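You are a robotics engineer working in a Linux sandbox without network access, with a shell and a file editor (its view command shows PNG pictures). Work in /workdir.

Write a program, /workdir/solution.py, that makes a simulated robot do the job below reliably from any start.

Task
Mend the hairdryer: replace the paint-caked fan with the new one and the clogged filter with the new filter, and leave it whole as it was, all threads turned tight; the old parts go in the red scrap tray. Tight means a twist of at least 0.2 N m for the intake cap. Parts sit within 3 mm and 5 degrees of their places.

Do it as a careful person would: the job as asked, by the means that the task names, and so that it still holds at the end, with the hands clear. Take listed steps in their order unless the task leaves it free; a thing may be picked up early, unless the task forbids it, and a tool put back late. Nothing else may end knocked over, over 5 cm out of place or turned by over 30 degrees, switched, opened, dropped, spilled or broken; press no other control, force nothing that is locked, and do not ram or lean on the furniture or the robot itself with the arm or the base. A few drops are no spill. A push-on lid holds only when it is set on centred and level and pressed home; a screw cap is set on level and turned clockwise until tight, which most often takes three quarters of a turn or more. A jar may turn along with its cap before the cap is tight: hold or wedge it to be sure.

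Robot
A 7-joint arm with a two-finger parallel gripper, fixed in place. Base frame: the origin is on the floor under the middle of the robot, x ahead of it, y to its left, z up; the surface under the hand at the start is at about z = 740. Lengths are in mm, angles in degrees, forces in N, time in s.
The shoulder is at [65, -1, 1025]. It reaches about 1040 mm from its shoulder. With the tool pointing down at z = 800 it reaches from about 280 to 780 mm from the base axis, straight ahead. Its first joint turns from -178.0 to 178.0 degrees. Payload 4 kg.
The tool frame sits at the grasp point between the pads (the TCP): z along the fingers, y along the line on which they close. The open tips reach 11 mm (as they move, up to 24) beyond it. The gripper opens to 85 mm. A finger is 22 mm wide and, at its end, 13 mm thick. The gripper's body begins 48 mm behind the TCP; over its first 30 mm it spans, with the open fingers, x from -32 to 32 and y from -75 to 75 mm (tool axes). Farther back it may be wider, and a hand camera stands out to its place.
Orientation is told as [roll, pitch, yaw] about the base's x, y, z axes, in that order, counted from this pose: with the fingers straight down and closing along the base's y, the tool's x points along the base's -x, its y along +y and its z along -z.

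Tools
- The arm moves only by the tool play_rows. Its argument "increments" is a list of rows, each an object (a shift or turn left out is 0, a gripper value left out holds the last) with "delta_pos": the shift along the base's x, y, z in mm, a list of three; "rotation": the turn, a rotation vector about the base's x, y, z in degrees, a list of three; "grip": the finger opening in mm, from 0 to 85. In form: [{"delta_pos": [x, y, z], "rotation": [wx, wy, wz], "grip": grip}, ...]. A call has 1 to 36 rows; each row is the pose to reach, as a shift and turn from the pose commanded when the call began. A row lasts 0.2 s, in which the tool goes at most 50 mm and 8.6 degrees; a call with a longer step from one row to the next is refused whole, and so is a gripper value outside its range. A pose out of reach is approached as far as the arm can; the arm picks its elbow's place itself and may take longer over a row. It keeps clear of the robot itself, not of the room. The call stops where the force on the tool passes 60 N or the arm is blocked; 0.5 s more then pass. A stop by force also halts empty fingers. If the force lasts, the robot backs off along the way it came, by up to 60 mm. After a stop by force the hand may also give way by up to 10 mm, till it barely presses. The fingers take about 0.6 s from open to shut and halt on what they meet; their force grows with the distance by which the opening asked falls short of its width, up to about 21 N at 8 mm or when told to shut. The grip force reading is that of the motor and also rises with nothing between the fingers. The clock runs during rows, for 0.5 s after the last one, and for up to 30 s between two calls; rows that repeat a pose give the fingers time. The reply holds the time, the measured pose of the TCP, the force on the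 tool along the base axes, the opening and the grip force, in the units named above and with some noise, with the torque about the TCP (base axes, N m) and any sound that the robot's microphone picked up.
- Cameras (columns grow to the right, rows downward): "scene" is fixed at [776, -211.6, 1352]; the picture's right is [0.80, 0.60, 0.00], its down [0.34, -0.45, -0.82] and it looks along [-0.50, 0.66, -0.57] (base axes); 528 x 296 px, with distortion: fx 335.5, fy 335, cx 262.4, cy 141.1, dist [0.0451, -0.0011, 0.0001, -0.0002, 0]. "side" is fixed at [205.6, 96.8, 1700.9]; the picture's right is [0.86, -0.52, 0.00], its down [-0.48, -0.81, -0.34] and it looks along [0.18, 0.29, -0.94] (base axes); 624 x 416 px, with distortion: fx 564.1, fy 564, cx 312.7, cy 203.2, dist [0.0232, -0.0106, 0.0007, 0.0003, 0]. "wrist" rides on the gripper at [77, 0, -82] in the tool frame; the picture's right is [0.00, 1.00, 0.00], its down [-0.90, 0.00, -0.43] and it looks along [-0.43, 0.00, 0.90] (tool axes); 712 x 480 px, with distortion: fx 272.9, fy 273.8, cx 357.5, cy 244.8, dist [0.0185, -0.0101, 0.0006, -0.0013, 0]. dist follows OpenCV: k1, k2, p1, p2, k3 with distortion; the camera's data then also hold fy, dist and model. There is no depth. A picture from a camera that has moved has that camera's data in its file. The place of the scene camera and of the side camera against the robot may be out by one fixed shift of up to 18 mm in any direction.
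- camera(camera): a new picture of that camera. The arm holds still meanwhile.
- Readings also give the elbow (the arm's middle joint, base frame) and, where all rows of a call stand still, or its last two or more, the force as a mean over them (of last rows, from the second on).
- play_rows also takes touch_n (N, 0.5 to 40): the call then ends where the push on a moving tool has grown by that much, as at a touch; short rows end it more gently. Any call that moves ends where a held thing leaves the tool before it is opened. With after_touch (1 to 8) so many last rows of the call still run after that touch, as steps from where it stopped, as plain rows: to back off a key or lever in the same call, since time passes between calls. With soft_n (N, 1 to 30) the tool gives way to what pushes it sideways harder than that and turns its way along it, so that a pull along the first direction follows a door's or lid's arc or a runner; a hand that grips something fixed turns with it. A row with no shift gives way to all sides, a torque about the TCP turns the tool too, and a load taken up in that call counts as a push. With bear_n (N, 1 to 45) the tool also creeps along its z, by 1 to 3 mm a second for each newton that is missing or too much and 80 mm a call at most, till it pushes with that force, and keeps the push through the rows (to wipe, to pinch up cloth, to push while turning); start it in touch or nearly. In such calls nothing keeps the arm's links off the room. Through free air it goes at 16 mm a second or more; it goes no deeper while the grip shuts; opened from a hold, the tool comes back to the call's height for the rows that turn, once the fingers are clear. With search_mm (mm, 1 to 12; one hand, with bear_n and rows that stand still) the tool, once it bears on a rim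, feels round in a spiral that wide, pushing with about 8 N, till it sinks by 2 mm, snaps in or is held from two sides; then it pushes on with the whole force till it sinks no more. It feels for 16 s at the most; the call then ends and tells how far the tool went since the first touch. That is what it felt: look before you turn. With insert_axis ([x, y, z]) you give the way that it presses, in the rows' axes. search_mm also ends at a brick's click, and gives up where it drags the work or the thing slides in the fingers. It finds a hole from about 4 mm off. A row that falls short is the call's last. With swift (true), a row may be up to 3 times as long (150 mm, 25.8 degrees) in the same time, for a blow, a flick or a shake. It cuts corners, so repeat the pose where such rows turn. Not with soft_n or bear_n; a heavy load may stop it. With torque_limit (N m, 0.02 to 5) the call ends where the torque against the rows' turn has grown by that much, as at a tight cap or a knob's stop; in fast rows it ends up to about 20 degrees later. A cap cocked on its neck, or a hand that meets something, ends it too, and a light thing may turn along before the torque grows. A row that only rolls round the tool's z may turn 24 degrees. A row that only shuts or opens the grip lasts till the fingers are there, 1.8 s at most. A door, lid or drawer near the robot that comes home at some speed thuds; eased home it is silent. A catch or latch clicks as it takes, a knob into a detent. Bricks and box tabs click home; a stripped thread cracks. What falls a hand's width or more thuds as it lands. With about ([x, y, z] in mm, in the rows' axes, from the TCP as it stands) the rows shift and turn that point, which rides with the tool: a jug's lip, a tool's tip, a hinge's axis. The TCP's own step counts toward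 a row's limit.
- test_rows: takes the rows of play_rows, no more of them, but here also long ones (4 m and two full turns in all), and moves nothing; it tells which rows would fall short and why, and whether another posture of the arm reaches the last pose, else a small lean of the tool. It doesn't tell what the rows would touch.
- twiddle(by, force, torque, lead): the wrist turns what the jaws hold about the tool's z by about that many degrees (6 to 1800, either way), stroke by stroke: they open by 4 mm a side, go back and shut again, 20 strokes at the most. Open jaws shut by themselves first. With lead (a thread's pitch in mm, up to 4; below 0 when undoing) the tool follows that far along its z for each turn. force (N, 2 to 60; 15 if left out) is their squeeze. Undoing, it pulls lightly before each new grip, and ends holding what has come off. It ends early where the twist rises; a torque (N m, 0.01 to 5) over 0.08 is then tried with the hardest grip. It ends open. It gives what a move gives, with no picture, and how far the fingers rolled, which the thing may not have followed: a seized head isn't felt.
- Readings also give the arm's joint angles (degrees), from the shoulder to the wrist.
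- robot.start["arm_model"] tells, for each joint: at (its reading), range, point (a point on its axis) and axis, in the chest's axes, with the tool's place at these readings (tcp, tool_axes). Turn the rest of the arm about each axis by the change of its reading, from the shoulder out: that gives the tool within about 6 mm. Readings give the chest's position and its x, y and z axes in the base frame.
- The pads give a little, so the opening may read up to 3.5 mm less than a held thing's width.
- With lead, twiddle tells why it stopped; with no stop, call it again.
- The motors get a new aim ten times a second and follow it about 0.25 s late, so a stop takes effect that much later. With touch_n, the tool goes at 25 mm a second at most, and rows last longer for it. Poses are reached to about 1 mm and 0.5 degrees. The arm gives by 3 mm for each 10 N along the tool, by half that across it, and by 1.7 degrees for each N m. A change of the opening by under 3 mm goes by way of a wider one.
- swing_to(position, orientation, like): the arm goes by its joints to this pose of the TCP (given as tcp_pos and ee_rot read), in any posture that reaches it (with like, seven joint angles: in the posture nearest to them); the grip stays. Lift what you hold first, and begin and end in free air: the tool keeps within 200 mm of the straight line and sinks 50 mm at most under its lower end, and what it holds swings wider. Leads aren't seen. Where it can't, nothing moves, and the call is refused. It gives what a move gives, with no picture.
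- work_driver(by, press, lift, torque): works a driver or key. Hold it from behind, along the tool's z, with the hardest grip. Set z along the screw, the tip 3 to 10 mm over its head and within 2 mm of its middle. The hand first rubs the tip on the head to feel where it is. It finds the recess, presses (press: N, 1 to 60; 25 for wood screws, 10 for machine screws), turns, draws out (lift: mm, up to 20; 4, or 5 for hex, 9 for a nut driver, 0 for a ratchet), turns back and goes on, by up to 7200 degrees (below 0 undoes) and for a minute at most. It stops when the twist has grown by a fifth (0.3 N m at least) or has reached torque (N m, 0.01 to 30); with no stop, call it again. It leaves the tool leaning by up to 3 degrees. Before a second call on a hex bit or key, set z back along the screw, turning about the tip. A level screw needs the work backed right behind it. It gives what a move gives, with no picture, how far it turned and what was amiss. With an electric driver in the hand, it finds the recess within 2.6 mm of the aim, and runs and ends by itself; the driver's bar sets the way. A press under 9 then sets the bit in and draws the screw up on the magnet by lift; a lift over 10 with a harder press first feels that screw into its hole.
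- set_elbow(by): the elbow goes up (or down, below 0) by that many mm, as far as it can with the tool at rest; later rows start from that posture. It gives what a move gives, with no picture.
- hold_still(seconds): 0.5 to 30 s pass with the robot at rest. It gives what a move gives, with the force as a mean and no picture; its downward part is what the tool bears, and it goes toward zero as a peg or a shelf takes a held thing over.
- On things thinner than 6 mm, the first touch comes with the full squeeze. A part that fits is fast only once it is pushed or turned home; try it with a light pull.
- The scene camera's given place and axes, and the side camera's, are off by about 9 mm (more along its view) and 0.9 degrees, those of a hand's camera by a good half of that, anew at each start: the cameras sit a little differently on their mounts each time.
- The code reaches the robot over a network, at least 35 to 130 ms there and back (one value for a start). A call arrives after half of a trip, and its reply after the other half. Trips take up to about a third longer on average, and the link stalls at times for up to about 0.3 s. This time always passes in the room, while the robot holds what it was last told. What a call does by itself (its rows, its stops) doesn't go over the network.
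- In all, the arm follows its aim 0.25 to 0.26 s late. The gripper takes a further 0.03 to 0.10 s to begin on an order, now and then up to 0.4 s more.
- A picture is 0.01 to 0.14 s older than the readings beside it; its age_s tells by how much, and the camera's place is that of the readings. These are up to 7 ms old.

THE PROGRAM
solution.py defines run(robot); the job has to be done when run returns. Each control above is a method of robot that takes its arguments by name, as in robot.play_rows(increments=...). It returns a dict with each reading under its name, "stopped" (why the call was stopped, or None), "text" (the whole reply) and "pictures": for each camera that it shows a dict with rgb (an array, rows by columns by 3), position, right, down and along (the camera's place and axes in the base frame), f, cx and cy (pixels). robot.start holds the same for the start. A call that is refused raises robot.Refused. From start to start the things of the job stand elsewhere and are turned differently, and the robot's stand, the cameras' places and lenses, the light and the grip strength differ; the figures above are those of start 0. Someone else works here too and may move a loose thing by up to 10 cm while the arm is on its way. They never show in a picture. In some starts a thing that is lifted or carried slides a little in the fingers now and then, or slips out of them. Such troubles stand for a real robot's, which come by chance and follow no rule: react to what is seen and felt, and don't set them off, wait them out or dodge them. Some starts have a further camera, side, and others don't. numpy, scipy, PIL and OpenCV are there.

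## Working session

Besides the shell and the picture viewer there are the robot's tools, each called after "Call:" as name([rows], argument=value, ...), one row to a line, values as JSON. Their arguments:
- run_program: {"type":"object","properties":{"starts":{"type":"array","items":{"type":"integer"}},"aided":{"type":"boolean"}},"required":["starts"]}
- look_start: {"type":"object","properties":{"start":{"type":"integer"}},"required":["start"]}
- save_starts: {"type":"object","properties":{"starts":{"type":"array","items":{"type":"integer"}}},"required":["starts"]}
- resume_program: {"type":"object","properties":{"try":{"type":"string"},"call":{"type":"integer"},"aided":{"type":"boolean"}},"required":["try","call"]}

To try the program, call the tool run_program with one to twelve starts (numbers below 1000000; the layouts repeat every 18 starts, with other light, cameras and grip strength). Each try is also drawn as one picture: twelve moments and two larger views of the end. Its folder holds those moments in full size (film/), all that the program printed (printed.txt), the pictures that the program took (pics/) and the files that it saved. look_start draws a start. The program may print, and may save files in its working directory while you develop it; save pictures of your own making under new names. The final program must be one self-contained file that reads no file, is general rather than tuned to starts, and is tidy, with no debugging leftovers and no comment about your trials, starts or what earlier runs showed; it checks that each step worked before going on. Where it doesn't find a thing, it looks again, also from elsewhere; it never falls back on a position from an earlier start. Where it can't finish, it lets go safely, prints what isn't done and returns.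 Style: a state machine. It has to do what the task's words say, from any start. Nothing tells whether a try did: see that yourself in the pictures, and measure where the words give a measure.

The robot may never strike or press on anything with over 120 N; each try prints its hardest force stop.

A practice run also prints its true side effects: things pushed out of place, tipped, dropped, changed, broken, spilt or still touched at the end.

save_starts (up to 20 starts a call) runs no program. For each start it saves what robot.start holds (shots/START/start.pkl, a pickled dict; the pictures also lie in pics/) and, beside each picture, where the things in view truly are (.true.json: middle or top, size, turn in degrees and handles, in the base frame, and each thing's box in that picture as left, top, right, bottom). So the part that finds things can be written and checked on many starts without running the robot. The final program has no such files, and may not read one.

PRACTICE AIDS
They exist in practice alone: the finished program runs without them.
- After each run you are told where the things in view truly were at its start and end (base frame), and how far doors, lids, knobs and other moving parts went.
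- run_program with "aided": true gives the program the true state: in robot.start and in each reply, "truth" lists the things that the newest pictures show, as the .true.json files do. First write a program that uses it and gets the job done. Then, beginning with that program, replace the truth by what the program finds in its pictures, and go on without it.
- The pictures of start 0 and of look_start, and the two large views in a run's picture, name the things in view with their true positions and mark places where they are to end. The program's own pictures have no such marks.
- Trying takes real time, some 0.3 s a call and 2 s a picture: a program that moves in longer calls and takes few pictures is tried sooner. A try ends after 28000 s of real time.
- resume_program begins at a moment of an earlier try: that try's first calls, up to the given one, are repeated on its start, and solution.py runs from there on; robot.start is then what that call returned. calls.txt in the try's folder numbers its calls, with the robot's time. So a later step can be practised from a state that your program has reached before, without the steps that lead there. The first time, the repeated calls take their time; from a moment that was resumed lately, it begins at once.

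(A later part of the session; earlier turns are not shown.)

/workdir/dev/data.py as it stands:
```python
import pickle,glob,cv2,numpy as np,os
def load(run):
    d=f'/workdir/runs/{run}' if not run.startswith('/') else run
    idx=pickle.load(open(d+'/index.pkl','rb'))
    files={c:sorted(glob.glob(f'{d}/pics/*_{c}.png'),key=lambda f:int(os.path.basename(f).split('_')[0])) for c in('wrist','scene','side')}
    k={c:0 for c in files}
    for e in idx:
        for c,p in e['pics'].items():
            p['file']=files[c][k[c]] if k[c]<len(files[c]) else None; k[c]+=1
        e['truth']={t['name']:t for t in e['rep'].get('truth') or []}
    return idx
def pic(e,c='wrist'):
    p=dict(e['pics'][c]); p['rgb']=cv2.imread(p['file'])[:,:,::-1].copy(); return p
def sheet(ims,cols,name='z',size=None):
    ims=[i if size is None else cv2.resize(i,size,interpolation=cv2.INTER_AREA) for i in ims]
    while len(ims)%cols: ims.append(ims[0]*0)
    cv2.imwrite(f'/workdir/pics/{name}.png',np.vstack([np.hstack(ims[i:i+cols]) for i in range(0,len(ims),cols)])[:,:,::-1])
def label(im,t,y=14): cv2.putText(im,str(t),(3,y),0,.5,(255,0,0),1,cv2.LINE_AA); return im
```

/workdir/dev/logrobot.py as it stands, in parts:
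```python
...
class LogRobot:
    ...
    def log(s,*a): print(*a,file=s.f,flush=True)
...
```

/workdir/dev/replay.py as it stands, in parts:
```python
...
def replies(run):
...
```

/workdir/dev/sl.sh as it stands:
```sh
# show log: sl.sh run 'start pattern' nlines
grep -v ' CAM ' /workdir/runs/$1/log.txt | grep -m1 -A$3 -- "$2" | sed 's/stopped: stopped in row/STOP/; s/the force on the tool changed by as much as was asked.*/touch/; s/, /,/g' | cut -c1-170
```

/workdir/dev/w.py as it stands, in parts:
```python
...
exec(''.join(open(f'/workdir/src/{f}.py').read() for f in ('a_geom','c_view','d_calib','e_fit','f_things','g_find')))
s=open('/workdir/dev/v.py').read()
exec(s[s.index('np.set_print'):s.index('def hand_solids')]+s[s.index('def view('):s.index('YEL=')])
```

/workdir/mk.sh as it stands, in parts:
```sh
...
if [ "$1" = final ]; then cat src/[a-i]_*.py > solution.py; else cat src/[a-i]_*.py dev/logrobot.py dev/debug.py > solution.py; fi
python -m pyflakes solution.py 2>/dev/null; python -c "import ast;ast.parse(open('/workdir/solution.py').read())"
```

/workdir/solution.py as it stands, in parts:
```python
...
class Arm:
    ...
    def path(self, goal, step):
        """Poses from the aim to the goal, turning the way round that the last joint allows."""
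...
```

Call:
run_program(starts=[7,8,9,10,11,12,13,14,15,16,17,3], aided=true)

```text
start 7: the program ran to its end; ended at 349 s after 171 calls; force stops 0; side effects: none; picture: runs/015_start7/film.png
truly, at the start (base frame, mm): new fan middle [146.0, 441.0, 759.0], turned -8.0 degrees; new filter middle [272.0, 530.0, 764.0], turned -150.0 degrees; intake cap middle [309.0, 417.0, 901.0], turned -45.0 degrees; clogged filter middle [309.0, 417.0, 903.0], turned -45.0 degrees; red scrap tray top [465.0, 260.0, 750.0], turned -45.0 degrees; travel hairdryer middle [345.0, 381.0, 833.0], turned -45.0 degrees; iron holder middle [327.0, 398.0, 803.0], turned -45.0 degrees; repair board middle [331.0, 395.0, 743.0], turned -45.0 degrees; scrap tray middle [465.0, 260.0, 757.0], turned -45.0 degrees; hairdryer leaflet middle [505.0, 593.0, 873.0], turned -41.0 degrees
truly, at the end (base frame, mm): new fan middle [309.0, 417.0, 904.0], turned -45.0 degrees; new filter middle [309.0, 418.0, 903.0], turned -121.0 degrees; intake cap middle [309.0, 417.0, 901.0], turned 88.0 degrees; paint-caked fan middle [485.0, 281.0, 763.0], turned -79.0 degrees; clogged filter middle [445.0, 238.0, 768.0], turned -80.0 degrees; red scrap tray top [465.0, 260.0, 750.0], turned -45.0 degrees; travel hairdryer middle [345.0, 381.0, 833.0], turned -45.0 degrees; iron holder middle [327.0, 398.0, 803.0], turned -45.0 degrees; repair board middle [331.0, 395.0, 743.0], turned -45.0 degrees; hairdryer leaflet middle [505.0, 593.0, 873.0], turned -41.0 degrees; scrap tray middle [465.0, 260.0, 757.0], turned -45.0 degrees
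The dryer has its new fan and filter, its cap is tight, and the old parts lie in the tray.
calls 171 pics 37 t 349.2

start 8: the program ran to its end; ended at 352 s after 165 calls; force stops 0; side effects: none; picture: runs/015_start8/film.png
truly, at the start (base frame, mm): new fan middle [245.0, 411.0, 759.0], turned -52.0 degrees; new filter middle [174.0, 458.0, 764.0], turned -63.0 degrees; intake cap middle [344.0, 452.0, 901.0], turned -45.0 degrees; clogged filter middle [344.0, 452.0, 903.0], turned -45.0 degrees; red scrap tray top [501.0, 296.0, 750.0], turned -45.0 degrees; travel hairdryer middle [380.0, 416.0, 833.0], turned -45.0 degrees; iron holder middle [363.0, 433.0, 803.0], turned -45.0 degrees; repair board middle [366.0, 430.0, 743.0], turned -45.0 degrees
truly, at the end (base frame, mm): new fan middle [345.0, 452.0, 904.0], turned -44.0 degrees; new filter middle [345.0, 452.0, 903.0], turned -77.0 degrees; intake cap middle [344.0, 452.0, 901.0], turned -55.0 degrees; paint-caked fan middle [522.0, 316.0, 763.0], turned -80.0 degrees; clogged filter middle [480.0, 274.0, 768.0], turned -80.0 degrees; red scrap tray top [501.0, 296.0, 750.0], turned -45.0 degrees; travel hairdryer middle [380.0, 417.0, 833.0], turned -44.0 degrees; iron holder middle [363.0, 433.0, 803.0], turned -45.0 degrees; repair board middle [366.0, 430.0, 743.0], turned -45.0 degrees; scrap tray middle [501.0, 296.0, 757.0], turned -45.0 degrees; hairdryer leaflet middle [618.0, 600.0, 873.0], turned -40.0 degrees
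The dryer has its new fan and filter, its cap is tight, and the old parts lie in the tray.
calls 165 pics 37 t 351.5

start 9: the program ran to its end; ended at 385 s after 213 calls; force stops 0; side effects: none; picture: runs/015_start9/film.png
truly, at the start (base frame, mm): new fan middle [381.0, 561.0, 759.0], turned 156.0 degrees; new filter middle [296.0, 484.0, 764.0], turned -1.0 degrees; intake cap middle [415.0, 452.0, 901.0], turned -45.0 degrees; clogged filter middle [415.0, 452.0, 903.0], turned -45.0 degrees; red scrap tray top [571.0, 296.0, 750.0], turned -45.0 degrees; travel hairdryer middle [451.0, 416.0, 833.0], turned -45.0 degrees; iron holder middle [433.0, 433.0, 803.0], turned -45.0 degrees
truly, at the end (base frame, mm): new fan middle [415.0, 452.0, 904.0], turned 135.0 degrees; new filter middle [416.0, 452.0, 903.0], turned -17.0 degrees; intake cap middle [415.0, 452.0, 901.0], turned 61.0 degrees; paint-caked fan middle [551.0, 274.0, 763.0], turned -80.0 degrees; clogged filter middle [593.0, 315.0, 768.0], turned -57.0 degrees; red scrap tray top [571.0, 296.0, 750.0], turned -45.0 degrees; travel hairdryer middle [451.0, 416.0, 833.0], turned -45.0 degrees; iron holder middle [433.0, 433.0, 803.0], turned -45.0 degrees; repair board middle [437.0, 430.0, 743.0], turned -45.0 degrees; scrap tray middle [571.0, 296.0, 757.0], turned -45.0 degrees; hairdryer leaflet middle [622.0, 671.0, 873.0], turned -36.0 degrees
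The dryer has its new fan and filter, its cap is tight, and the old parts lie in the tray.
calls 213 pics 45 t 385.4

start 10: the program ran to its end; ended at 341 s after 175 calls; force stops 0; side effects: none; picture: runs/015_start10/film.png
truly, at the start (base frame, mm): new fan middle [268.0, 467.0, 759.0], turned 145.0 degrees; new filter middle [282.0, 543.0, 762.0], turned -51.0 degrees; intake cap middle [450.0, 346.0, 901.0], turned -45.0 degrees; clogged filter middle [450.0, 346.0, 903.0], turned -45.0 degrees; red scrap tray top [607.0, 189.0, 750.0], turned -45.0 degrees; travel hairdryer middle [486.0, 310.0, 833.0], turned -45.0 degrees; iron holder middle [469.0, 327.0, 803.0], turned -45.0 degrees
truly, at the end (base frame, mm): new fan middle [450.0, 346.0, 904.0], turned 136.0 degrees; new filter middle [449.0, 345.0, 903.0], turned -79.0 degrees; intake cap middle [450.0, 346.0, 901.0], turned 45.0 degrees; paint-caked fan middle [635.0, 217.0, 763.0], turned -40.0 degrees; clogged filter middle [586.0, 168.0, 768.0], turned 41.0 degrees; red scrap tray top [607.0, 190.0, 750.0], turned -45.0 degrees; travel hairdryer middle [486.0, 311.0, 833.0], turned -44.0 degrees; iron holder middle [469.0, 327.0, 803.0], turned -45.0 degrees; repair board middle [472.0, 324.0, 743.0], turned -45.0 degrees; hairdryer leaflet middle [662.0, 502.0, 873.0], turned -39.0 degrees; scrap tray middle [607.0, 190.0, 757.0], turned -45.0 degrees
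The dryer has its new fan and filter, its cap is tight, and the old parts lie in the tray.
calls 175 pics 38 t 341.4

start 11: the program ran to its end; ended at 337 s after 162 calls; force stops 0; side effects: none; picture: runs/015_start11/film.png
truly, at the start (base frame, mm): new fan middle [211.0, 600.0, 757.0], turned -66.0 degrees; new filter middle [290.0, 622.0, 764.0], turned 83.0 degrees; intake cap middle [450.0, 488.0, 901.0], turned -45.0 degrees; clogged filter middle [450.0, 488.0, 903.0], turned -45.0 degrees; red scrap tray top [607.0, 331.0, 750.0], turned -45.0 degrees
truly, at the end (base frame, mm): new fan middle [451.0, 488.0, 904.0], turned -105.0 degrees; new filter middle [451.0, 488.0, 903.0], turned 65.0 degrees; intake cap middle [451.0, 488.0, 901.0], turned -86.0 degrees; paint-caked fan middle [586.0, 310.0, 763.0], turned -60.0 degrees; clogged filter middle [628.0, 351.0, 768.0], turned 157.0 degrees; red scrap tray top [607.0, 331.0, 750.0], turned -45.0 degrees; travel hairdryer middle [486.0, 452.0, 833.0], turned -45.0 degrees; iron holder middle [469.0, 469.0, 803.0], turned -45.0 degrees; repair board middle [472.0, 465.0, 743.0], turned -45.0 degrees; scrap tray middle [607.0, 331.0, 757.0], turned -45.0 degrees; hairdryer leaflet middle [713.0, 620.0, 873.0], turned -45.0 degrees
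The dryer has its new fan and filter, its cap is tight, and the old parts lie in the tray.
calls 162 pics 37 t 337.1

start 12: the program ran to its end; ended at 382 s after 211 calls; force stops 0; side effects: none; picture: runs/015_start12/film.png
truly, at the start (base frame, mm): new fan middle [342.0, 651.0, 759.0], turned 142.0 degrees; new filter middle [395.0, 585.0, 764.0], turned -113.0 degrees; intake cap middle [450.0, 488.0, 901.0], turned -45.0 degrees; clogged filter middle [450.0, 488.0, 903.0], turned -45.0 degrees; red scrap tray top [607.0, 331.0, 750.0], turned -45.0 degrees; travel hairdryer middle [486.0, 452.0, 833.0], turned -45.0 degrees
truly, at the end (base frame, mm): new fan middle [451.0, 487.0, 904.0], turned 136.0 degrees; new filter middle [451.0, 488.0, 903.0], turned -126.0 degrees; intake cap middle [450.0, 488.0, 901.0], turned -79.0 degrees; clogged filter middle [587.0, 309.0, 768.0], turned 160.0 degrees; red scrap tray top [607.0, 331.0, 750.0], turned -45.0 degrees; travel hairdryer middle [487.0, 452.0, 833.0], turned -44.0 degrees; iron holder middle [469.0, 469.0, 803.0], turned -45.0 degrees; repair board middle [472.0, 465.0, 743.0], turned -45.0 degrees; scrap tray middle [607.0, 331.0, 757.0], turned -45.0 degrees; hairdryer leaflet middle [745.0, 636.0, 873.0], turned -49.0 degrees
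The dryer has its new fan and filter, its cap is tight, and the old parts lie in the tray.
calls 211 pics 45 t 382.4

start 13: the program ran to its end; ended at 344 s after 171 calls; force stops 0; side effects: none; picture: runs/015_start13/film.png
truly, at the start (base frame, mm): new fan middle [309.0, 554.0, 757.0], turned -33.0 degrees; new filter middle [446.0, 520.0, 764.0], turned 41.0 degrees; intake cap middle [521.0, 417.0, 901.0], turned -45.0 degrees; clogged filter middle [521.0, 417.0, 903.0], turned -45.0 degrees; red scrap tray top [677.0, 260.0, 750.0], turned -45.0 degrees; travel hairdryer middle [557.0, 381.0, 833.0], turned -45.0 degrees; iron holder middle [540.0, 398.0, 803.0], turned -45.0 degrees; repair board middle [543.0, 395.0, 743.0], turned -45.0 degrees
truly, at the end (base frame, mm): new fan middle [521.0, 416.0, 904.0], turned -45.0 degrees; new filter middle [521.0, 416.0, 903.0], turned 27.0 degrees; intake cap middle [520.0, 416.0, 901.0], turned -32.0 degrees; paint-caked fan middle [656.0, 239.0, 763.0], turned -60.0 degrees; clogged filter middle [699.0, 282.0, 768.0], turned 160.0 degrees; red scrap tray top [677.0, 260.0, 750.0], turned -45.0 degrees; travel hairdryer middle [557.0, 381.0, 833.0], turned -44.0 degrees; iron holder middle [540.0, 398.0, 803.0], turned -45.0 degrees; repair board middle [543.0, 395.0, 743.0], turned -45.0 degrees; scrap tray middle [677.0, 260.0, 757.0], turned -45.0 degrees; hairdryer leaflet middle [692.0, 663.0, 873.0], turned -39.0 degrees
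The dryer has its new fan and filter, its cap is tight, and the old parts lie in the tray.
calls 171 pics 38 t 343.5

start 14: the program ran to its end; ended at 326 s after 162 calls; force stops 0; side effects: none; picture: runs/015_start14/film.png
truly, at the start (base frame, mm): new fan middle [543.0, 378.0, 759.0], turned -55.0 degrees; new filter middle [492.0, 441.0, 764.0], turned 129.0 degrees; intake cap middle [450.0, 346.0, 901.0], turned -45.0 degrees; clogged filter middle [450.0, 346.0, 903.0], turned -45.0 degrees; red scrap tray top [607.0, 189.0, 750.0], turned -45.0 degrees; scrap tray middle [607.0, 189.0, 757.0], turned -45.0 degrees; travel hairdryer middle [486.0, 310.0, 833.0], turned -45.0 degrees
truly, at the end (base frame, mm): new fan middle [450.0, 345.0, 904.0], turned -44.0 degrees; new filter middle [449.0, 345.0, 903.0], turned 131.0 degrees; intake cap middle [450.0, 346.0, 901.0], turned 63.0 degrees; paint-caked fan middle [579.0, 161.0, 763.0], turned -20.0 degrees; clogged filter middle [628.0, 210.0, 768.0], turned 41.0 degrees; red scrap tray top [607.0, 189.0, 750.0], turned -45.0 degrees; travel hairdryer middle [486.0, 310.0, 833.0], turned -44.0 degrees; iron holder middle [469.0, 327.0, 803.0], turned -45.0 degrees; repair board middle [472.0, 324.0, 743.0], turned -45.0 degrees; scrap tray middle [607.0, 189.0, 757.0], turned -45.0 degrees; hairdryer leaflet middle [654.0, 569.0, 873.0], turned -45.0 degrees
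The dryer has its new fan and filter, its cap is tight, and the old parts lie in the tray.
calls 162 pics 37 t 325.5

start 15: the program ran to its end; ended at 343 s after 165 calls; force stops 0; side effects: none; picture: runs/015_start15/film.png
truly, at the start (base frame, mm): new fan middle [316.0, 392.0, 759.0], turned 139.0 degrees; new filter middle [277.0, 454.0, 764.0], turned -165.0 degrees; intake cap middle [450.0, 417.0, 901.0], turned -45.0 degrees; clogged filter middle [450.0, 417.0, 903.0], turned -45.0 degrees; red scrap tray top [607.0, 260.0, 750.0], turned -45.0 degrees; travel hairdryer middle [486.0, 381.0, 833.0], turned -45.0 degrees; iron holder middle [469.0, 398.0, 803.0], turned -45.0 degrees; repair board middle [472.0, 395.0, 743.0], turned -45.0 degrees
truly, at the end (base frame, mm): new fan middle [451.0, 417.0, 904.0], turned 135.0 degrees; new filter middle [451.0, 417.0, 903.0], turned -166.0 degrees; intake cap middle [451.0, 418.0, 901.0], turned 46.0 degrees; paint-caked fan middle [628.0, 280.0, 763.0], turned -79.0 degrees; clogged filter middle [586.0, 238.0, 768.0], turned -56.0 degrees; red scrap tray top [607.0, 260.0, 750.0], turned -45.0 degrees; travel hairdryer middle [486.0, 381.0, 833.0], turned -45.0 degrees; iron holder middle [469.0, 398.0, 803.0], turned -45.0 degrees; repair board middle [472.0, 394.0, 743.0], turned -45.0 degrees; scrap tray middle [607.0, 260.0, 757.0], turned -45.0 degrees; hairdryer leaflet middle [670.0, 620.0, 873.0], turned -41.0 degrees
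The dryer has its new fan and filter, its cap is tight, and the old parts lie in the tray.
calls 165 pics 37 t 342.8

start 16: the program ran to its end; ended at 368 s after 196 calls; force stops 0; side effects: td cap is still touched; picture: runs/015_start16/film.png
truly, at the start (base frame, mm): new fan middle [233.0, 662.0, 759.0], turned -165.0 degrees; new filter middle [325.0, 684.0, 764.0], turned -138.0 degrees; intake cap middle [450.0, 559.0, 901.0], turned -45.0 degrees; clogged filter middle [450.0, 558.0, 903.0], turned -45.0 degrees; red scrap tray top [607.0, 402.0, 750.0], turned -45.0 degrees
truly, at the end (base frame, mm): new fan middle [453.0, 558.0, 904.0], turned -167.0 degrees; new filter middle [463.0, 549.0, 909.0], turned 162.0 degrees; intake cap middle [275.0, 613.0, 783.0], turned -143.0 degrees; paint-caked fan middle [627.0, 423.0, 763.0], turned -159.0 degrees; clogged filter middle [586.0, 380.0, 768.0], turned -40.0 degrees; red scrap tray top [607.0, 401.0, 750.0], turned -45.0 degrees; iron holder middle [471.0, 539.0, 803.0], turned -45.0 degrees; travel hairdryer middle [487.0, 521.0, 833.0], turned -46.0 degrees; repair board middle [473.0, 536.0, 743.0], turned -45.0 degrees; hairdryer leaflet middle [609.0, 751.0, 873.0], turned -48.0 degrees; scrap tray middle [607.0, 401.0, 757.0], turned -45.0 degrees
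Trouble in SET_DOWN: the intake cap did not meet the surface where it should
Trouble in SET_DOWN: the intake cap did not meet the surface where it should
Trouble in SET_DOWN: the intake cap did not meet the surface where it should
Trouble in SET_DOWN: the intake cap did not meet the surface where it should
Trouble in SET_DOWN: the intake cap did not meet the surface where it should
Trouble in SET_DOWN: the intake cap did not meet the surface where it should
Trouble in SET_DOWN: the intake cap did not meet the surface where it should
Not done: intake cap to the dryer
calls 196 pics 47 t 368.4

start 17: the program ran to its end; ended at 353 s after 169 calls; force stops 0; side effects: none; picture: runs/015_start17/film.png
truly, at the start (base frame, mm): new fan middle [294.0, 741.0, 759.0], turned -169.0 degrees; new filter middle [284.0, 621.0, 764.0], turned -108.0 degrees; intake cap middle [344.0, 523.0, 901.0], turned -45.0 degrees; clogged filter middle [344.0, 523.0, 903.0], turned -45.0 degrees; red scrap tray top [501.0, 366.0, 750.0], turned -45.0 degrees; travel hairdryer middle [380.0, 487.0, 833.0], turned -45.0 degrees; scrap tray middle [501.0, 366.0, 757.0], turned -45.0 degrees
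truly, at the end (base frame, mm): new fan middle [345.0, 522.0, 904.0], turned -167.0 degrees; new filter middle [344.0, 522.0, 903.0], turned 175.0 degrees; intake cap middle [344.0, 522.0, 901.0], turned 61.0 degrees; paint-caked fan middle [521.0, 387.0, 763.0], turned 40.0 degrees; clogged filter middle [480.0, 345.0, 768.0], turned -80.0 degrees; red scrap tray top [501.0, 366.0, 750.0], turned -45.0 degrees; travel hairdryer middle [379.0, 485.0, 833.0], turned -47.0 degrees; iron holder middle [362.0, 503.0, 803.0], turned -47.0 degrees; repair board middle [366.0, 501.0, 743.0], turned -45.0 degrees; scrap tray middle [501.0, 366.0, 757.0], turned -45.0 degrees; hairdryer leaflet middle [523.0, 769.0, 873.0], turned -54.0 degrees
The dryer has its new fan and filter, its cap is tight, and the old parts lie in the tray.
calls 169 pics 38 t 353.4

start 3: the program ran to its end; ended at 354 s after 157 calls; force stops 0; side effects: none; picture: runs/015_start3/film.png
truly, at the start (base frame, mm): new fan middle [250.0, 424.0, 759.0], turned -125.0 degrees; new filter middle [232.0, 571.0, 764.0], turned -11.0 degrees; intake cap middle [344.0, 452.0, 901.0], turned -45.0 degrees; clogged filter middle [344.0, 452.0, 903.0], turned -45.0 degrees; red scrap tray top [501.0, 296.0, 750.0], turned -45.0 degrees
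truly, at the end (base frame, mm): new fan middle [345.0, 452.0, 904.0], turned -105.0 degrees; new filter middle [345.0, 452.0, 903.0], turned -11.0 degrees; intake cap middle [344.0, 452.0, 901.0], turned -91.0 degrees; paint-caked fan middle [514.0, 324.0, 763.0], turned -80.0 degrees; clogged filter middle [480.0, 275.0, 768.0], turned -81.0 degrees; red scrap tray top [501.0, 296.0, 750.0], turned -45.0 degrees; travel hairdryer middle [381.0, 417.0, 833.0], turned -44.0 degrees; iron holder middle [363.0, 433.0, 803.0], turned -45.0 degrees; repair board middle [366.0, 430.0, 743.0], turned -45.0 degrees; hairdryer leaflet middle [522.0, 629.0, 873.0], turned -49.0 degrees; scrap tray middle [501.0, 296.0, 757.0], turned -45.0 degrees
The dryer has its new fan and filter, its cap is tight, and the old parts lie in the tray.
calls 157 pics 37 t 354.3
```

```bash
cd /workdir && cat > dev/st.sh <<'E'
# state sequences that differ from the plain one
for d in /workdir/runs/$1*; do echo "$(basename $d): $(grep '^==\|^!!' $d/log.txt | awk '{printf "%s ",($1=="!!")?"!!":$2}' | sed 's/FIND_BENCH SURVEY LOCATE/LOCATE/; s/LOCATE GRASP UNSCREW LIFT SET_DOWN VERIFY NEXT_STEP/./; s/LOCATE GRASP LIFT SET_DOWN VERIFY NEXT_STEP/./g; s/LOCATE GRASP LIFT FIT_IN \(TIGHTEN \)*VERIFY NEXT_STEP/./g')"; done
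E
sh dev/st.sh 015; sh dev/sl.sh 015_start16 '== FIT_IN new filter' 100 | cut -c1-150
```

```text
015_start10: . . . . . . FINAL_CHECK 
015_start11: . . . . . . FINAL_CHECK 
015_start12: . . . . . . FINAL_CHECK 
015_start13: . . . . . . FINAL_CHECK 
015_start14: . . . . . . FINAL_CHECK 
015_start15: . . . . . . FINAL_CHECK 
015_start16: . . . . . LOCATE GRASP LIFT FIT_IN SET_DOWN !! RECOVER FIT_IN SET_DOWN !! RECOVER FIT_IN SET_DOWN !! RECOVER FIT_IN SET_DOWN !! RECOVER FIT_IN SET_DOWN !! RECOVER FIT_IN SET_DOWN !! RECOVER FIT_IN SET_DOWN !! GIVE_UP 
015_start17: . . . . . . FINAL_CHECK 
015_start3: . . . . . . FINAL_CHECK 
015_start7: . . . . . . FINAL_CHECK 
015_start8: . . . . . . FINAL_CHECK 
015_start9: . . . LOCATE GRASP LOCATE . . . FINAL_CHECK 
== FIT_IN new filter call 109 cpu 31
110 play [7] t=230.8 p=[324.0,683.1,969.2] r=[3.1,12.6,-74.4] F=[0.0,0.0,-0.1] w=48.4 j4=28.3 j7=35.1 
111 play [6] t=232.6 p=[452.3,556.1,974.9] r=[-1.9,9.0,-94.4] F=[-0.5,0.2,-1.6] w=47.8 j4=38.6 j7=30.1 
    fit look_with_part new filter v1 0.83 346 [453.3 558.5 964.4] tilt 2.9 ch [ 2.   0.6 -1.  -0.1  1.6 -0. ] TRUE [452.0,558.0,965.0] 3
    fit follow_dryer dryer v1 0.86 155 [450.8 558.1 900.2] tilt 1.9 ch [ 0.3 -0.4  0.   0.   0.   0.7] 
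    fit follow_dryer dryer v2 0.75 380 [450.7 558.3 900.2] tilt 1.9 ch [-0.1  0.2  0.   0.   0.  -0.1] 
113 play [6] t=235.1 p=[450.2,555.3,934.3] r=[-1.6,7.7,-93.8] F=[0.6,-0.7,-1.0] w=47.8 j4=43.3 j7=30.2 
    fit look_with_part new filter v1 0.80 346 [450.9 557.8 923.1] tilt 1.9 ch [ 0.1  0.  -0.1 -0.   0.1  0. ] TRUE [450.0,557.0,924.0] 2
    fit follow_dryer dryer v1 0.85 135 [450.8 558.3 900.3] tilt 1.9 ch [ 0.1  0.   0.   0.1 -0.  -0.1] 
    fit follow_dryer dryer v3 0.78 515 [450.7 558.3 900.3] tilt 2.0 ch [-0. -0.  0.  0.  0. -0.] 
115 play {'n': 2,'touch_n': 3.0} t=237.1 p=[449.2,555.5,931.1] r=[-1.6,7.7,-93.8] F=[0.2,-0.2,0.0] w=47.8 j4=43.9 j7=30.1 
116 play {'n': 3,'touch_n': 3.0} t=238.2 p=[450.3,555.2,927.4] r=[-1.6,7.7,-93.8] F=[0.3,-0.2,-0.2] w=47.8 j4=44.3 j7=30.2 
117 play {'n': 6,'touch_n': 3.0} t=240.0 p=[449.8,555.8,918.0] r=[-1.6,7.7,-93.8] F=[-0.4,0.5,-0.5] w=47.8 j4=45.4 j7=30.1 
118 play {'n': 5,'touch_n': 3.0} t=241.7 p=[449.5,556.0,913.1] r=[-1.6,7.8,-93.8] F=[-0.5,-0.3,0.4] w=47.8 j4=46.1 j7=30.1 stopped in row 5: touch
    fit look_with_part new filter v1 0.82 346 [450.2 558.7 902.3] tilt 1.9 ch [-0.1 -0.   0.1  0.1 -0.1  0. ] TRUE [449.0,558.0,903.0] 2
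    height -0.6 off [-0.2  0.2]
120 play [1] t=243.1 p=[449.5,556.0,913.0] r=[-1.6,7.7,-93.8] F=[-0.08,0.29,0.09] w=57.9 j4=46.0 j7=30.1 
121 play [4] t=244.5 p=[450.5,554.5,958.3] r=[-1.6,7.8,-93.8] F=[0.4,-0.5,-0.2] w=57.9 j4=40.1 j7=30.3 
== VERIFY new filter call 121 cpu 33
123 play [1] t=245.4 p=[450.6,554.5,968.1] r=[-1.6,7.7,-93.8] F=[-0.1,0.3,-0.1] w=57.9 j4=38.5 j7=30.3 
    fit find_on_dryer new filter v1 0.84 314 [450.5 558.2 902.5] tilt 2.2 ch [-0.3  0.  -0.6  0.3  0.  -0. ] TRUE [450.0,558.0,903.0] 2
    fit follow_dryer dryer v1 0.76 462 [450.5 558.5 900.2] tilt 2.0 ch [-0.2  0.2 -0.1  0.  -0.   0.1] 
    fit follow_dryer dryer v1 0.77 462 [450.5 558.4 900.1] tilt 1.9 ch [-0.  -0.  -0.1  0.  -0.   0. ] 
    height -0.6 off [-0.2 -0.2]
== NEXT_STEP new filter call 123 cpu 34
== LOCATE intake cap call 123 cpu 34
124 play [5] t=248.2 p=[307.5,589.2,968.4] r=[0.2,-0.4,-84.7] F=[1.3,-1.0,-0.4] w=79.5 j4=41.1 j7=23.9 
    fit follow intake cap v1 0.89 330 [307.2 590.5 769.6] tilt 0.2 ch [-0.8  0.   0.   0.4  0.4  0. ] TRUE [307.0,590.0,770.0] 0
== GRASP intake cap call 125 cpu 35
126 play [1] t=249.8 p=[306.1,589.4,968.1] r=[-0.2,0.3,-84.7] F=[0.4,0.0,-0.7] w=79.9 j4=42.2 j7=23.9 
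127 play [5] t=251.3 p=[306.2,590.6,821.4] r=[-0.3,0.3,-84.7] F=[0.1,0.4,-0.3] w=79.8 j4=56.6 j7=22.3 
    fit follow intake cap v1 0.86 643 [308.1 590.6 769.5] tilt 0.2 ch [ 0.9  0.1 -0.1 -0.2 -0.  -0. ] TRUE [307.0,590.0,770.0] 0
    fit follow intake cap v2 0.79 973 [308.  590.5 769.5] tilt 0.2 ch [-0.1 -0.1 -0.  -0.  -0.  -0. ] TRUE [307.0,590.0,770.0] 0
129 play [1] t=254.8 p=[306.6,590.3,812.0] r=[-0.2,0.3,-84.7] F=[-0.2,-0.2,0.2] w=80.1 j4=57.3 j7=22.3 
130 play {'n': 8,'touch_n': 5} t=257.0 p=[307.1,589.6,773.9] r=[-0.2,0.3,-84.7] F=[-0.5,-0.9,-0.4] w=79.6 j4=58.9 j7=22.0 
131 play [1] t=257.8 p=[307.2,590.9,773.5] r=[0.1,-0.3,-84.7] F=[-0.1,-0.5,0.2] w=79.6 j4=57.8 j7=21.7 
    fit follow intake cap v1 0.79 929 [308.  590.3 769.5] tilt 0.2 ch [-0.1 -0.2 -0.  -0.   0.   0. ] TRUE [307.0,590.0,770.0] 0
133 play [1] t=260.4 p=[307.2,590.9,773.9] r=[0.1,-0.3,-84.7] F=[-0.31,-0.31,1.4] w=57.3 j4=57.8 j7=21.7 
== LIFT intake cap call 133 cpu 39
134 play [3] t=261.6 p=[307.1,591.3,803.4] r=[0.0,-0.3,-84.7] F=[-0.1,-0.6,-0.5] w=56.8 j4=56.7 j7=22.0 
== FIT_IN intake cap call 134 cpu 39
135 play [7] t=263.6 p=[306.1,591.0,967.5] r=[0.0,-0.4,-84.7] F=[0.4,0.9,-0.9] w=56.8 j4=40.5 j7=23.8 
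136 play [7] t=265.6 p=[439.3,560.5,971.8] r=[2.3,3.0,-32.8] F=[-14.5,-0.5,6.2] w=56.8 j4=27.9 j7=87.1 
    fit look_with_part intake cap v1 0.14 793 [439.1 560.6 966.3] tilt 3.6 ch [ 1.1 -0.8  1.  -0.1 -0.2  0. ] TRUE [429.0,569.0,942.0] 38
    fit look_with_part intake cap v1 0.20 153 [440.6 560.9 966.6] tilt 28.7 ch [ 0.1  0.4  0.6 -0.9 25.4  0. ] TRUE [429.0,569.0,942.0] 38
== SET_DOWN intake cap call 137 cpu 41
138 play [5] t=269.3 p=[289.6,607.2,968.6] r=[0.5,-0.4,-25.1] F=[0.7,-1.0,-0.7] w=56.8 j4=38.1 j7=78.6 
    fit look_with_part intake cap v1 0.21 788 [288.2 607.8 963. ] tilt 0.8 ch [ 2.2 -0.9  1.4 -0.   0.7  0. ] TRUE [278.0,614.0,939.0] 35
    fit look_with_part intake cap v1 0.28 157 [290.5 608.6 968.1] tilt 19.4 ch [ 0.4  0.8 -3.7  0.1 19.3 -0. ] TRUE [278.0,614.0,939.0] 35
140 play [1] t=272.0 p=[289.1,607.6,968.6] r=[0.5,-0.1,-24.9] F=[0.1,-0.02,-0.39] w=56.8 j4=38.0 j7=78.9 
141 play [7] t=274.0 p=[289.4,607.3,814.7] r=[0.5,-0.1,-24.9] F=[-0.3,0.6,0.3] w=56.8 j4=54.4 j7=75.6 
142 play {'n': 6,'touch_n': 4} t=275.0 p=[289.3,607.0,812.4] r=[0.5,-0.1,-24.9] F=[0.3,-0.5,0.9] w=56.8 j4=54.6 j7=75.5 stopped in row 2: touch
!!  Trouble('the intake cap did not meet the surface where it should')
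== RECOVER intake cap call 142 cpu 43
143 hold {'seconds': 1.0} t=276.6 p=[289.3,607.1,812.4] r=[0.5,-0.1,-24.9] F=[-0.08,-0.09,0.34] w=56.8 j4=54.5 j7=75.6 
144 play [7] t=278.6 p=[288.9,607.2,968.2] r=[0.5,-0.1,-24.9] F=[-0.1,-0.2,0.1] w=56.8 j4=38.3 j7=78.7 
== FIT_IN intake cap call 144 cpu 43
145 play [5] t=280.4 p=[444.9,560.0,972.5] r=[2.8,2.5,-33.1] F=[-7.2,3.4,4.1] w=56.8 j4=27.8 j7=87.1 
    fit look_with_part intake cap v1 0.12 787 [445.7 561.9 966.4] tilt 3.3 ch [ 1.3  1.3  1.9  0.2 -0.4 -0. ] TRUE [434.0,569.0,944.0] 42
    fit look_with_part intake cap v1 0.20 740 [445.4 561.4 960. ] tilt 5.6 ch [ 1.   0.4  8.3  0.5  2.4 -0. ] TRUE [434.0,569.0,944.0] 42
== SET_DOWN intake cap call 146 cpu 45
147 play [5] t=284.2 p=[289.9,606.1,967.6] r=[0.0,-0.4,-24.9] F=[-1.0,-0.3,-0.7] w=56.8 j4=37.6 j7=79.0 
    fit look_with_part intake cap v1 0.22 772 [289.4 606.3 961.9] tilt 2.9 ch [ 1.7 -0.5  1.2  0.1  2.9 -0. ] TRUE [278.0,612.0,939.0] 39
    fit look_with_part intake cap v1 0.36 159 [289.4 607.6 967. ] tilt 17.5 ch [ 2.2  0.7 -3.8 -0.  17.5 -0. ] TRUE [278.0,612.0,939.0] 39
149 play [1] t=286.9 p=[289.6,606.3,967.6] r=[0.1,-0.3,-24.9] F=[0.04,0.14,-0.38] w=56.8 j4=37.6 j7=79.0 
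150 play [7] t=288.9 p=[288.9,606.2,814.7] r=[0.1,-0.3,-24.9] F=[-0.2,0.5,-0.3] w=56.8 j4=54.1 j7=75.6 
151 play {'n': 6,'touch_n': 4} t=290.0 p=[288.8,606.8,812.3] r=[0.0,-0.3,-24.9] F=[0.7,0.2,0.7] w=56.8 j4=53.7 j7=75.7 stopped in row 3: touch
!!  Trouble('the intake cap did not meet the surface where it should')
== RECOVER intake cap call 151 cpu 47
152 hold {'seconds': 1.0} t=291.6 p=[288.8,607.0,812.4] r=[0.1,-0.3,-24.9] F=[0.02,-0.14,0.2] w=56.8 j4=53.8 j7=75.7 
153 play [7] t=293.6 p=[288.8,606.4,968.4] r=[0.0,-0.3,-24.8] F=[-0.4,-0.5,-0.5] w=56.8 j4=37.5 j7=78.9 
== FIT_IN intake cap call 153 cpu 47
154 play [5] t=295.2 p=[446.9,560.1,972.5] r=[3.0,2.8,-33.3] F=[-6.2,3.9,5.8] w=56.8 j4=28.1 j7=87.1 
    fit look_with_part intake cap v1 0.13 809 [443.5 562.7 969.1] tilt 4.0 ch [ 5.2 -0.2 -1.   0.  -0.1  0. ] TRUE [435.0,570.0,945.0] 44
    fit look_with_part intake cap v1 0.20 161 [445.3 562.5 967.3] tilt 25.3 ch [ 3.6  0.6  0.8 -0.2 22.2  0. ] TRUE [435.0,570.0,945.0] 44
== SET_DOWN intake cap call 155 cpu 50
156 play [5] t=299.7 p=[291.4,606.8,967.4] r=[0.5,-0.3,-25.3] F=[-1.0,1.2,-0.9] w=56.8 j4=38.2 j7=78.6 
    fit look_with_part intake cap v1 0.20 795 [289.  607.3 961.9] tilt 0.7 ch [ 3.4 -0.9  0.5 -0.2  0.4 -0. ] TRUE [278.0,613.0,939.0] 41
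    fit look_with_part intake cap v1 0.25 754 [291.8 607.2 955.1] tilt 1.5 ch [0.9 0.1 7.4 1.4 0.7 0. ] TRUE [278.0,613.0,939.0] 41
158 play [1] t=302.5 p=[291.3,606.9,968.2] r=[0.5,-0.1,-25.3] F=[0.11,-0.05,0.19] w=56.8 j4=38.1 j7=78.7 
159 play [7] t=304.5 p=[290.5,606.2,814.5] r=[0.5,-0.2,-25.3] F=[-0.4,-0.3,0.2] w=56.8 j4=54.5 j7=75.4 
160 play {'n': 6,'touch_n': 4} t=305.6 p=[289.6,606.2,811.7] r=[0.5,-0.2,-25.3] F=[0.0,-0.7,0.3] w=56.8 j4=54.8 j7=75.3 stopped in row 3: touch
!!  Trouble('the intake cap did not meet the surface where it should')
== RECOVER intake cap call 160 cpu 52
161 hold {'seconds': 1.0} t=307.2 p=[289.7,606.3,811.7] r=[0.5,-0.1,-25.3] F=[0.13,-0.18,0.36] w=56.8 j4=54.7 j7=75.3 
162 play [7] t=309.2 p=[289.2,606.3,967.4] r=[0.4,-0.1,-25.3] F=[0.6,0.8,-0.7] w=56.8 j4=38.6 j7=78.4 
== FIT_IN intake cap call 162 cpu 52
163 play [5] t=310.8 p=[446.5,560.1,970.7] r=[2.6,2.2,-33.3] F=[-5.9,1.8,4.4] w=56.8 j4=27.2 j7=87.1 
    fit look_with_part intake cap v1 0.13 802 [443.9 561.5 967.2] tilt 3.3 ch [ 3.9 -0.8 -0.9 -0.1 -0.2  0. ] TRUE [434.0,570.0,943.0] 45
    fit look_with_part intake cap v1 0.19 755 [445.5 560.2 957.7] tilt 5.0 ch [ 1.5 -1.5  8.5 -2.   0.1  0. ] TRUE [434.0,570.0,943.0] 45
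== SET_DOWN intake cap call 164 cpu 54
165 play [5] t=314.5 p=[290.1,607.4,967.1] r=[-0.1,-0.4,-25.2] F=[0.1,-0.8,0.3] w=56.8 j4=36.9 j7=78.8 
    fit look_with_part intake cap v1 0.22 800 [287.6 607.5 961.9] tilt 0.4 ch [ 3.5 -0.9  0.3 -0.   0.  -0. ] TRUE [277.0,613.0,937.0] 38
    fit look_with_part intake cap v1 0.28 160 [288.9 608.5 966.4] tilt 17.2 ch [ 2.7  0.6 -4.2 -0.2 17.2 -0. ] TRUE [277.0,613.0,937.0] 38
167 play [1] t=317.5 p=[290.1,607.7,967.1] r=[-0.1,-0.3,-25.1] F=[0.18,-0.2,0.01] w=56.8 j4=36.9 j7=78.9 
168 play [7] t=319.4 p=[290.5,607.7,813.5] r=[-0.1,-0.3,-25.1] F=[-0.3,-0.7,-0.9] w=56.8 j4=52.9 j7=75.8 
169 play {'n': 6,'touch_n': 4} t=320.5 p=[290.4,608.0,812.4] r=[0.0,-0.3,-25.1] F=[0.4,0.2,0.0] w=56.8 j4=53.1 j7=75.7 stopped in row 3: touch
!!  Trouble('the intake cap did not meet the surface where it should')
== RECOVER intake cap call 169 cpu 56
170 hold {'seconds': 1.0} t=322.1 p=[290.5,608.0,812.4] r=[-0.1,-0.3,-25.1] F=[-0.02,-0.04,0.44] w=56.8 j4=53.0 j7=75.7 
171 play [7] t=324.1 p=[288.2,607.3,967.8] r=[-0.1,-0.3,-25.1] F=[0.6,-0.3,-0.8] w=56.8 j4=37.0 j7=78.7 
```

View /workdir/runs/015_start16/film.png

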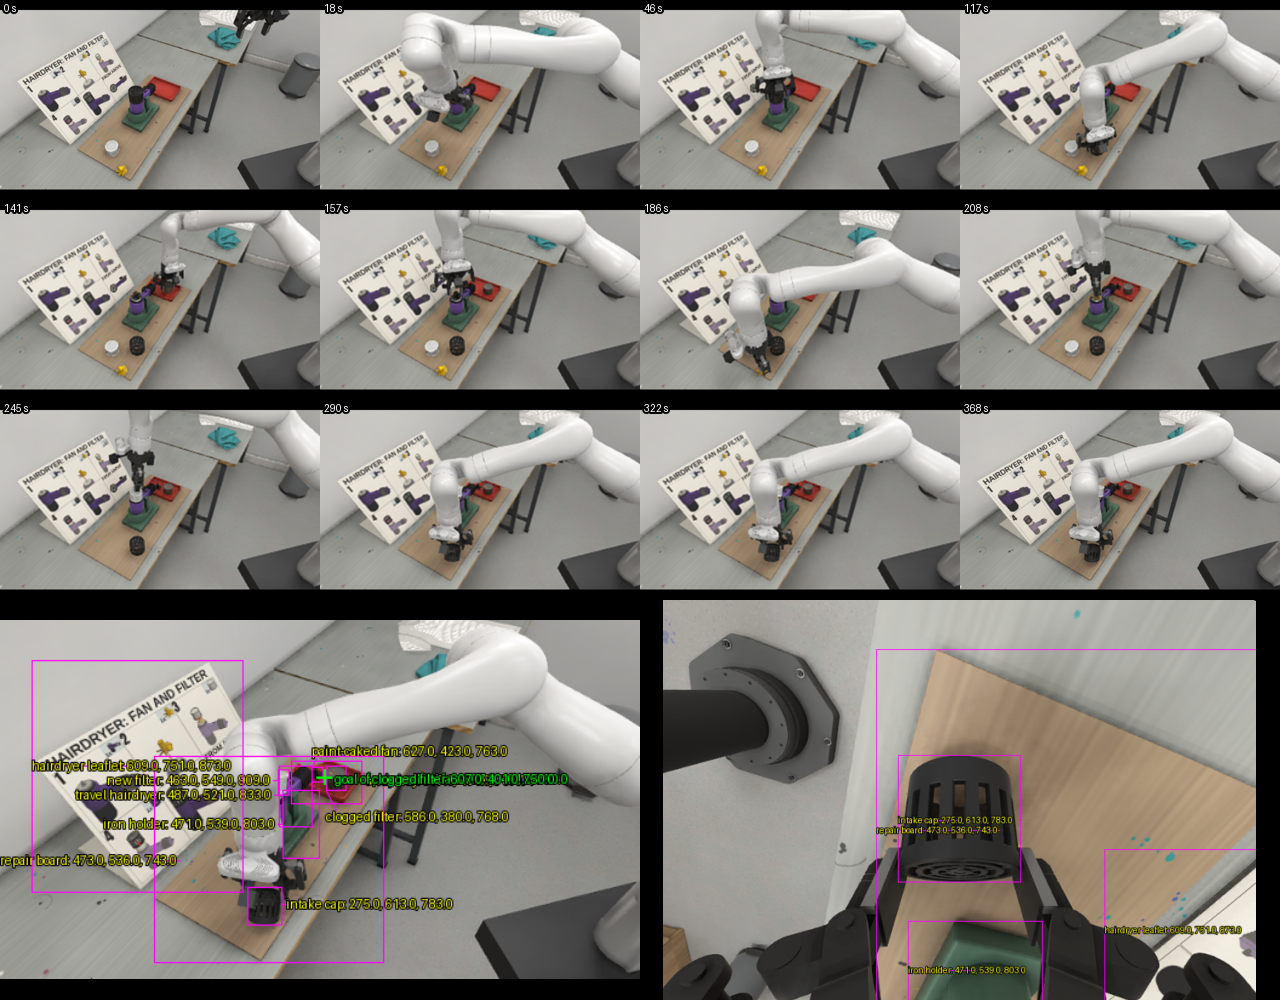

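```bash
cd /workdir && cat > dev/probe.py <<'E'
import sys; sys.path.insert(0,'/workdir/dev')
from replay import replies
run,a,b=sys.argv[1],int(sys.argv[2]),int(sys.argv[3])
L=[x for x in replies(run)[1:] if not isinstance(x[2],str)]
calls=[(n,k) for n,k,r in L[a:b]]
open('/workdir/solution.py','w').write(f'''
CALLS={calls!r}
def run(robot):
    for n,k in CALLS:
        r=getattr(robot,n)(**k)
        p=robot.camera(camera="wrist")
        print(n,r.get("tcp_pos"),r.get("force"),r.get("gripper_width"),r.get("stopped"),[(t["name"],t["centre"],t["tilt"]) for t in p["truth"] if t["name"] in ("intake cap","new filter","new fan")])
''')
E
python dev/probe.py 015_start16 132 135; sed -n 130,137p runs/015_start16/calls.txt | cut -c1-150
```

```text
130 257.0 s play_rows
131 257.8 s play_rows
132 257.9 s camera
133 260.4 s play_rows
134 261.6 s play_rows
135 263.6 s play_rows
136 265.6 s play_rows
137 265.8 s camera
```

Call:
resume_program(try="015_start16", call=132, aided=true)

```text
start 16: the program ran to its end; ended at 256 s after 6 calls; force stops 0; side effects: td cap is still touched; picture: runs/016_start16/film.png
truly, at the start (base frame, mm): new fan middle [233.0, 662.0, 759.0], turned -165.0 degrees; new filter middle [325.0, 684.0, 764.0], turned -138.0 degrees; intake cap middle [450.0, 559.0, 901.0], turned -45.0 degrees; clogged filter middle [450.0, 558.0, 903.0], turned -45.0 degrees; red scrap tray top [607.0, 402.0, 750.0], turned -45.0 degrees
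truly, at the end (base frame, mm): new fan middle [451.0, 564.0, 909.0], turned 137.0 degrees; new filter middle [449.0, 562.0, 908.0], turned -150.0 degrees; intake cap middle [306.0, 590.0, 964.0], turned 152.0 degrees; paint-caked fan middle [625.0, 421.0, 763.0], turned -159.0 degrees; clogged filter middle [585.0, 379.0, 768.0], turned -40.0 degrees; red scrap tray top [607.0, 402.0, 750.0], turned -45.0 degrees; travel hairdryer middle [486.0, 523.0, 833.0], turned -45.0 degrees; iron holder middle [469.0, 540.0, 803.0], turned -45.0 degrees; repair board middle [472.0, 536.0, 743.0], turned -45.0 degrees; hairdryer leaflet middle [609.0, 751.0, 873.0], turned -48.0 degrees; scrap tray middle [607.0, 402.0, 757.0], turned -45.0 degrees
play_rows [307.3, 590.1, 798.8] [-0.2, 0.0, -0.3] 57.6 None [('new fan', [451.0, 564.0, 909.0], 28), ('new filter', [449.0, 562.0, 908.0], 4), ('intake cap', [307.0, 589.0, 770.0], 0)]
play_rows [307.0, 590.1, 828.6] [-0.2, -0.9, -1.2] 57.6 None [('new fan', [451.0, 564.0, 909.0], 28), ('new filter', [449.0, 562.0, 908.0], 4), ('intake cap', [307.0, 589.0, 800.0], 0)]
play_rows [306.5, 590.7, 993.1] [0.7, -0.2, -0.4] 56.6 None [('new fan', [451.0, 564.0, 909.0], 28), ('new filter', [449.0, 562.0, 908.0], 4), ('intake cap', [307.0, 590.0, 964.0], 0)]
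```

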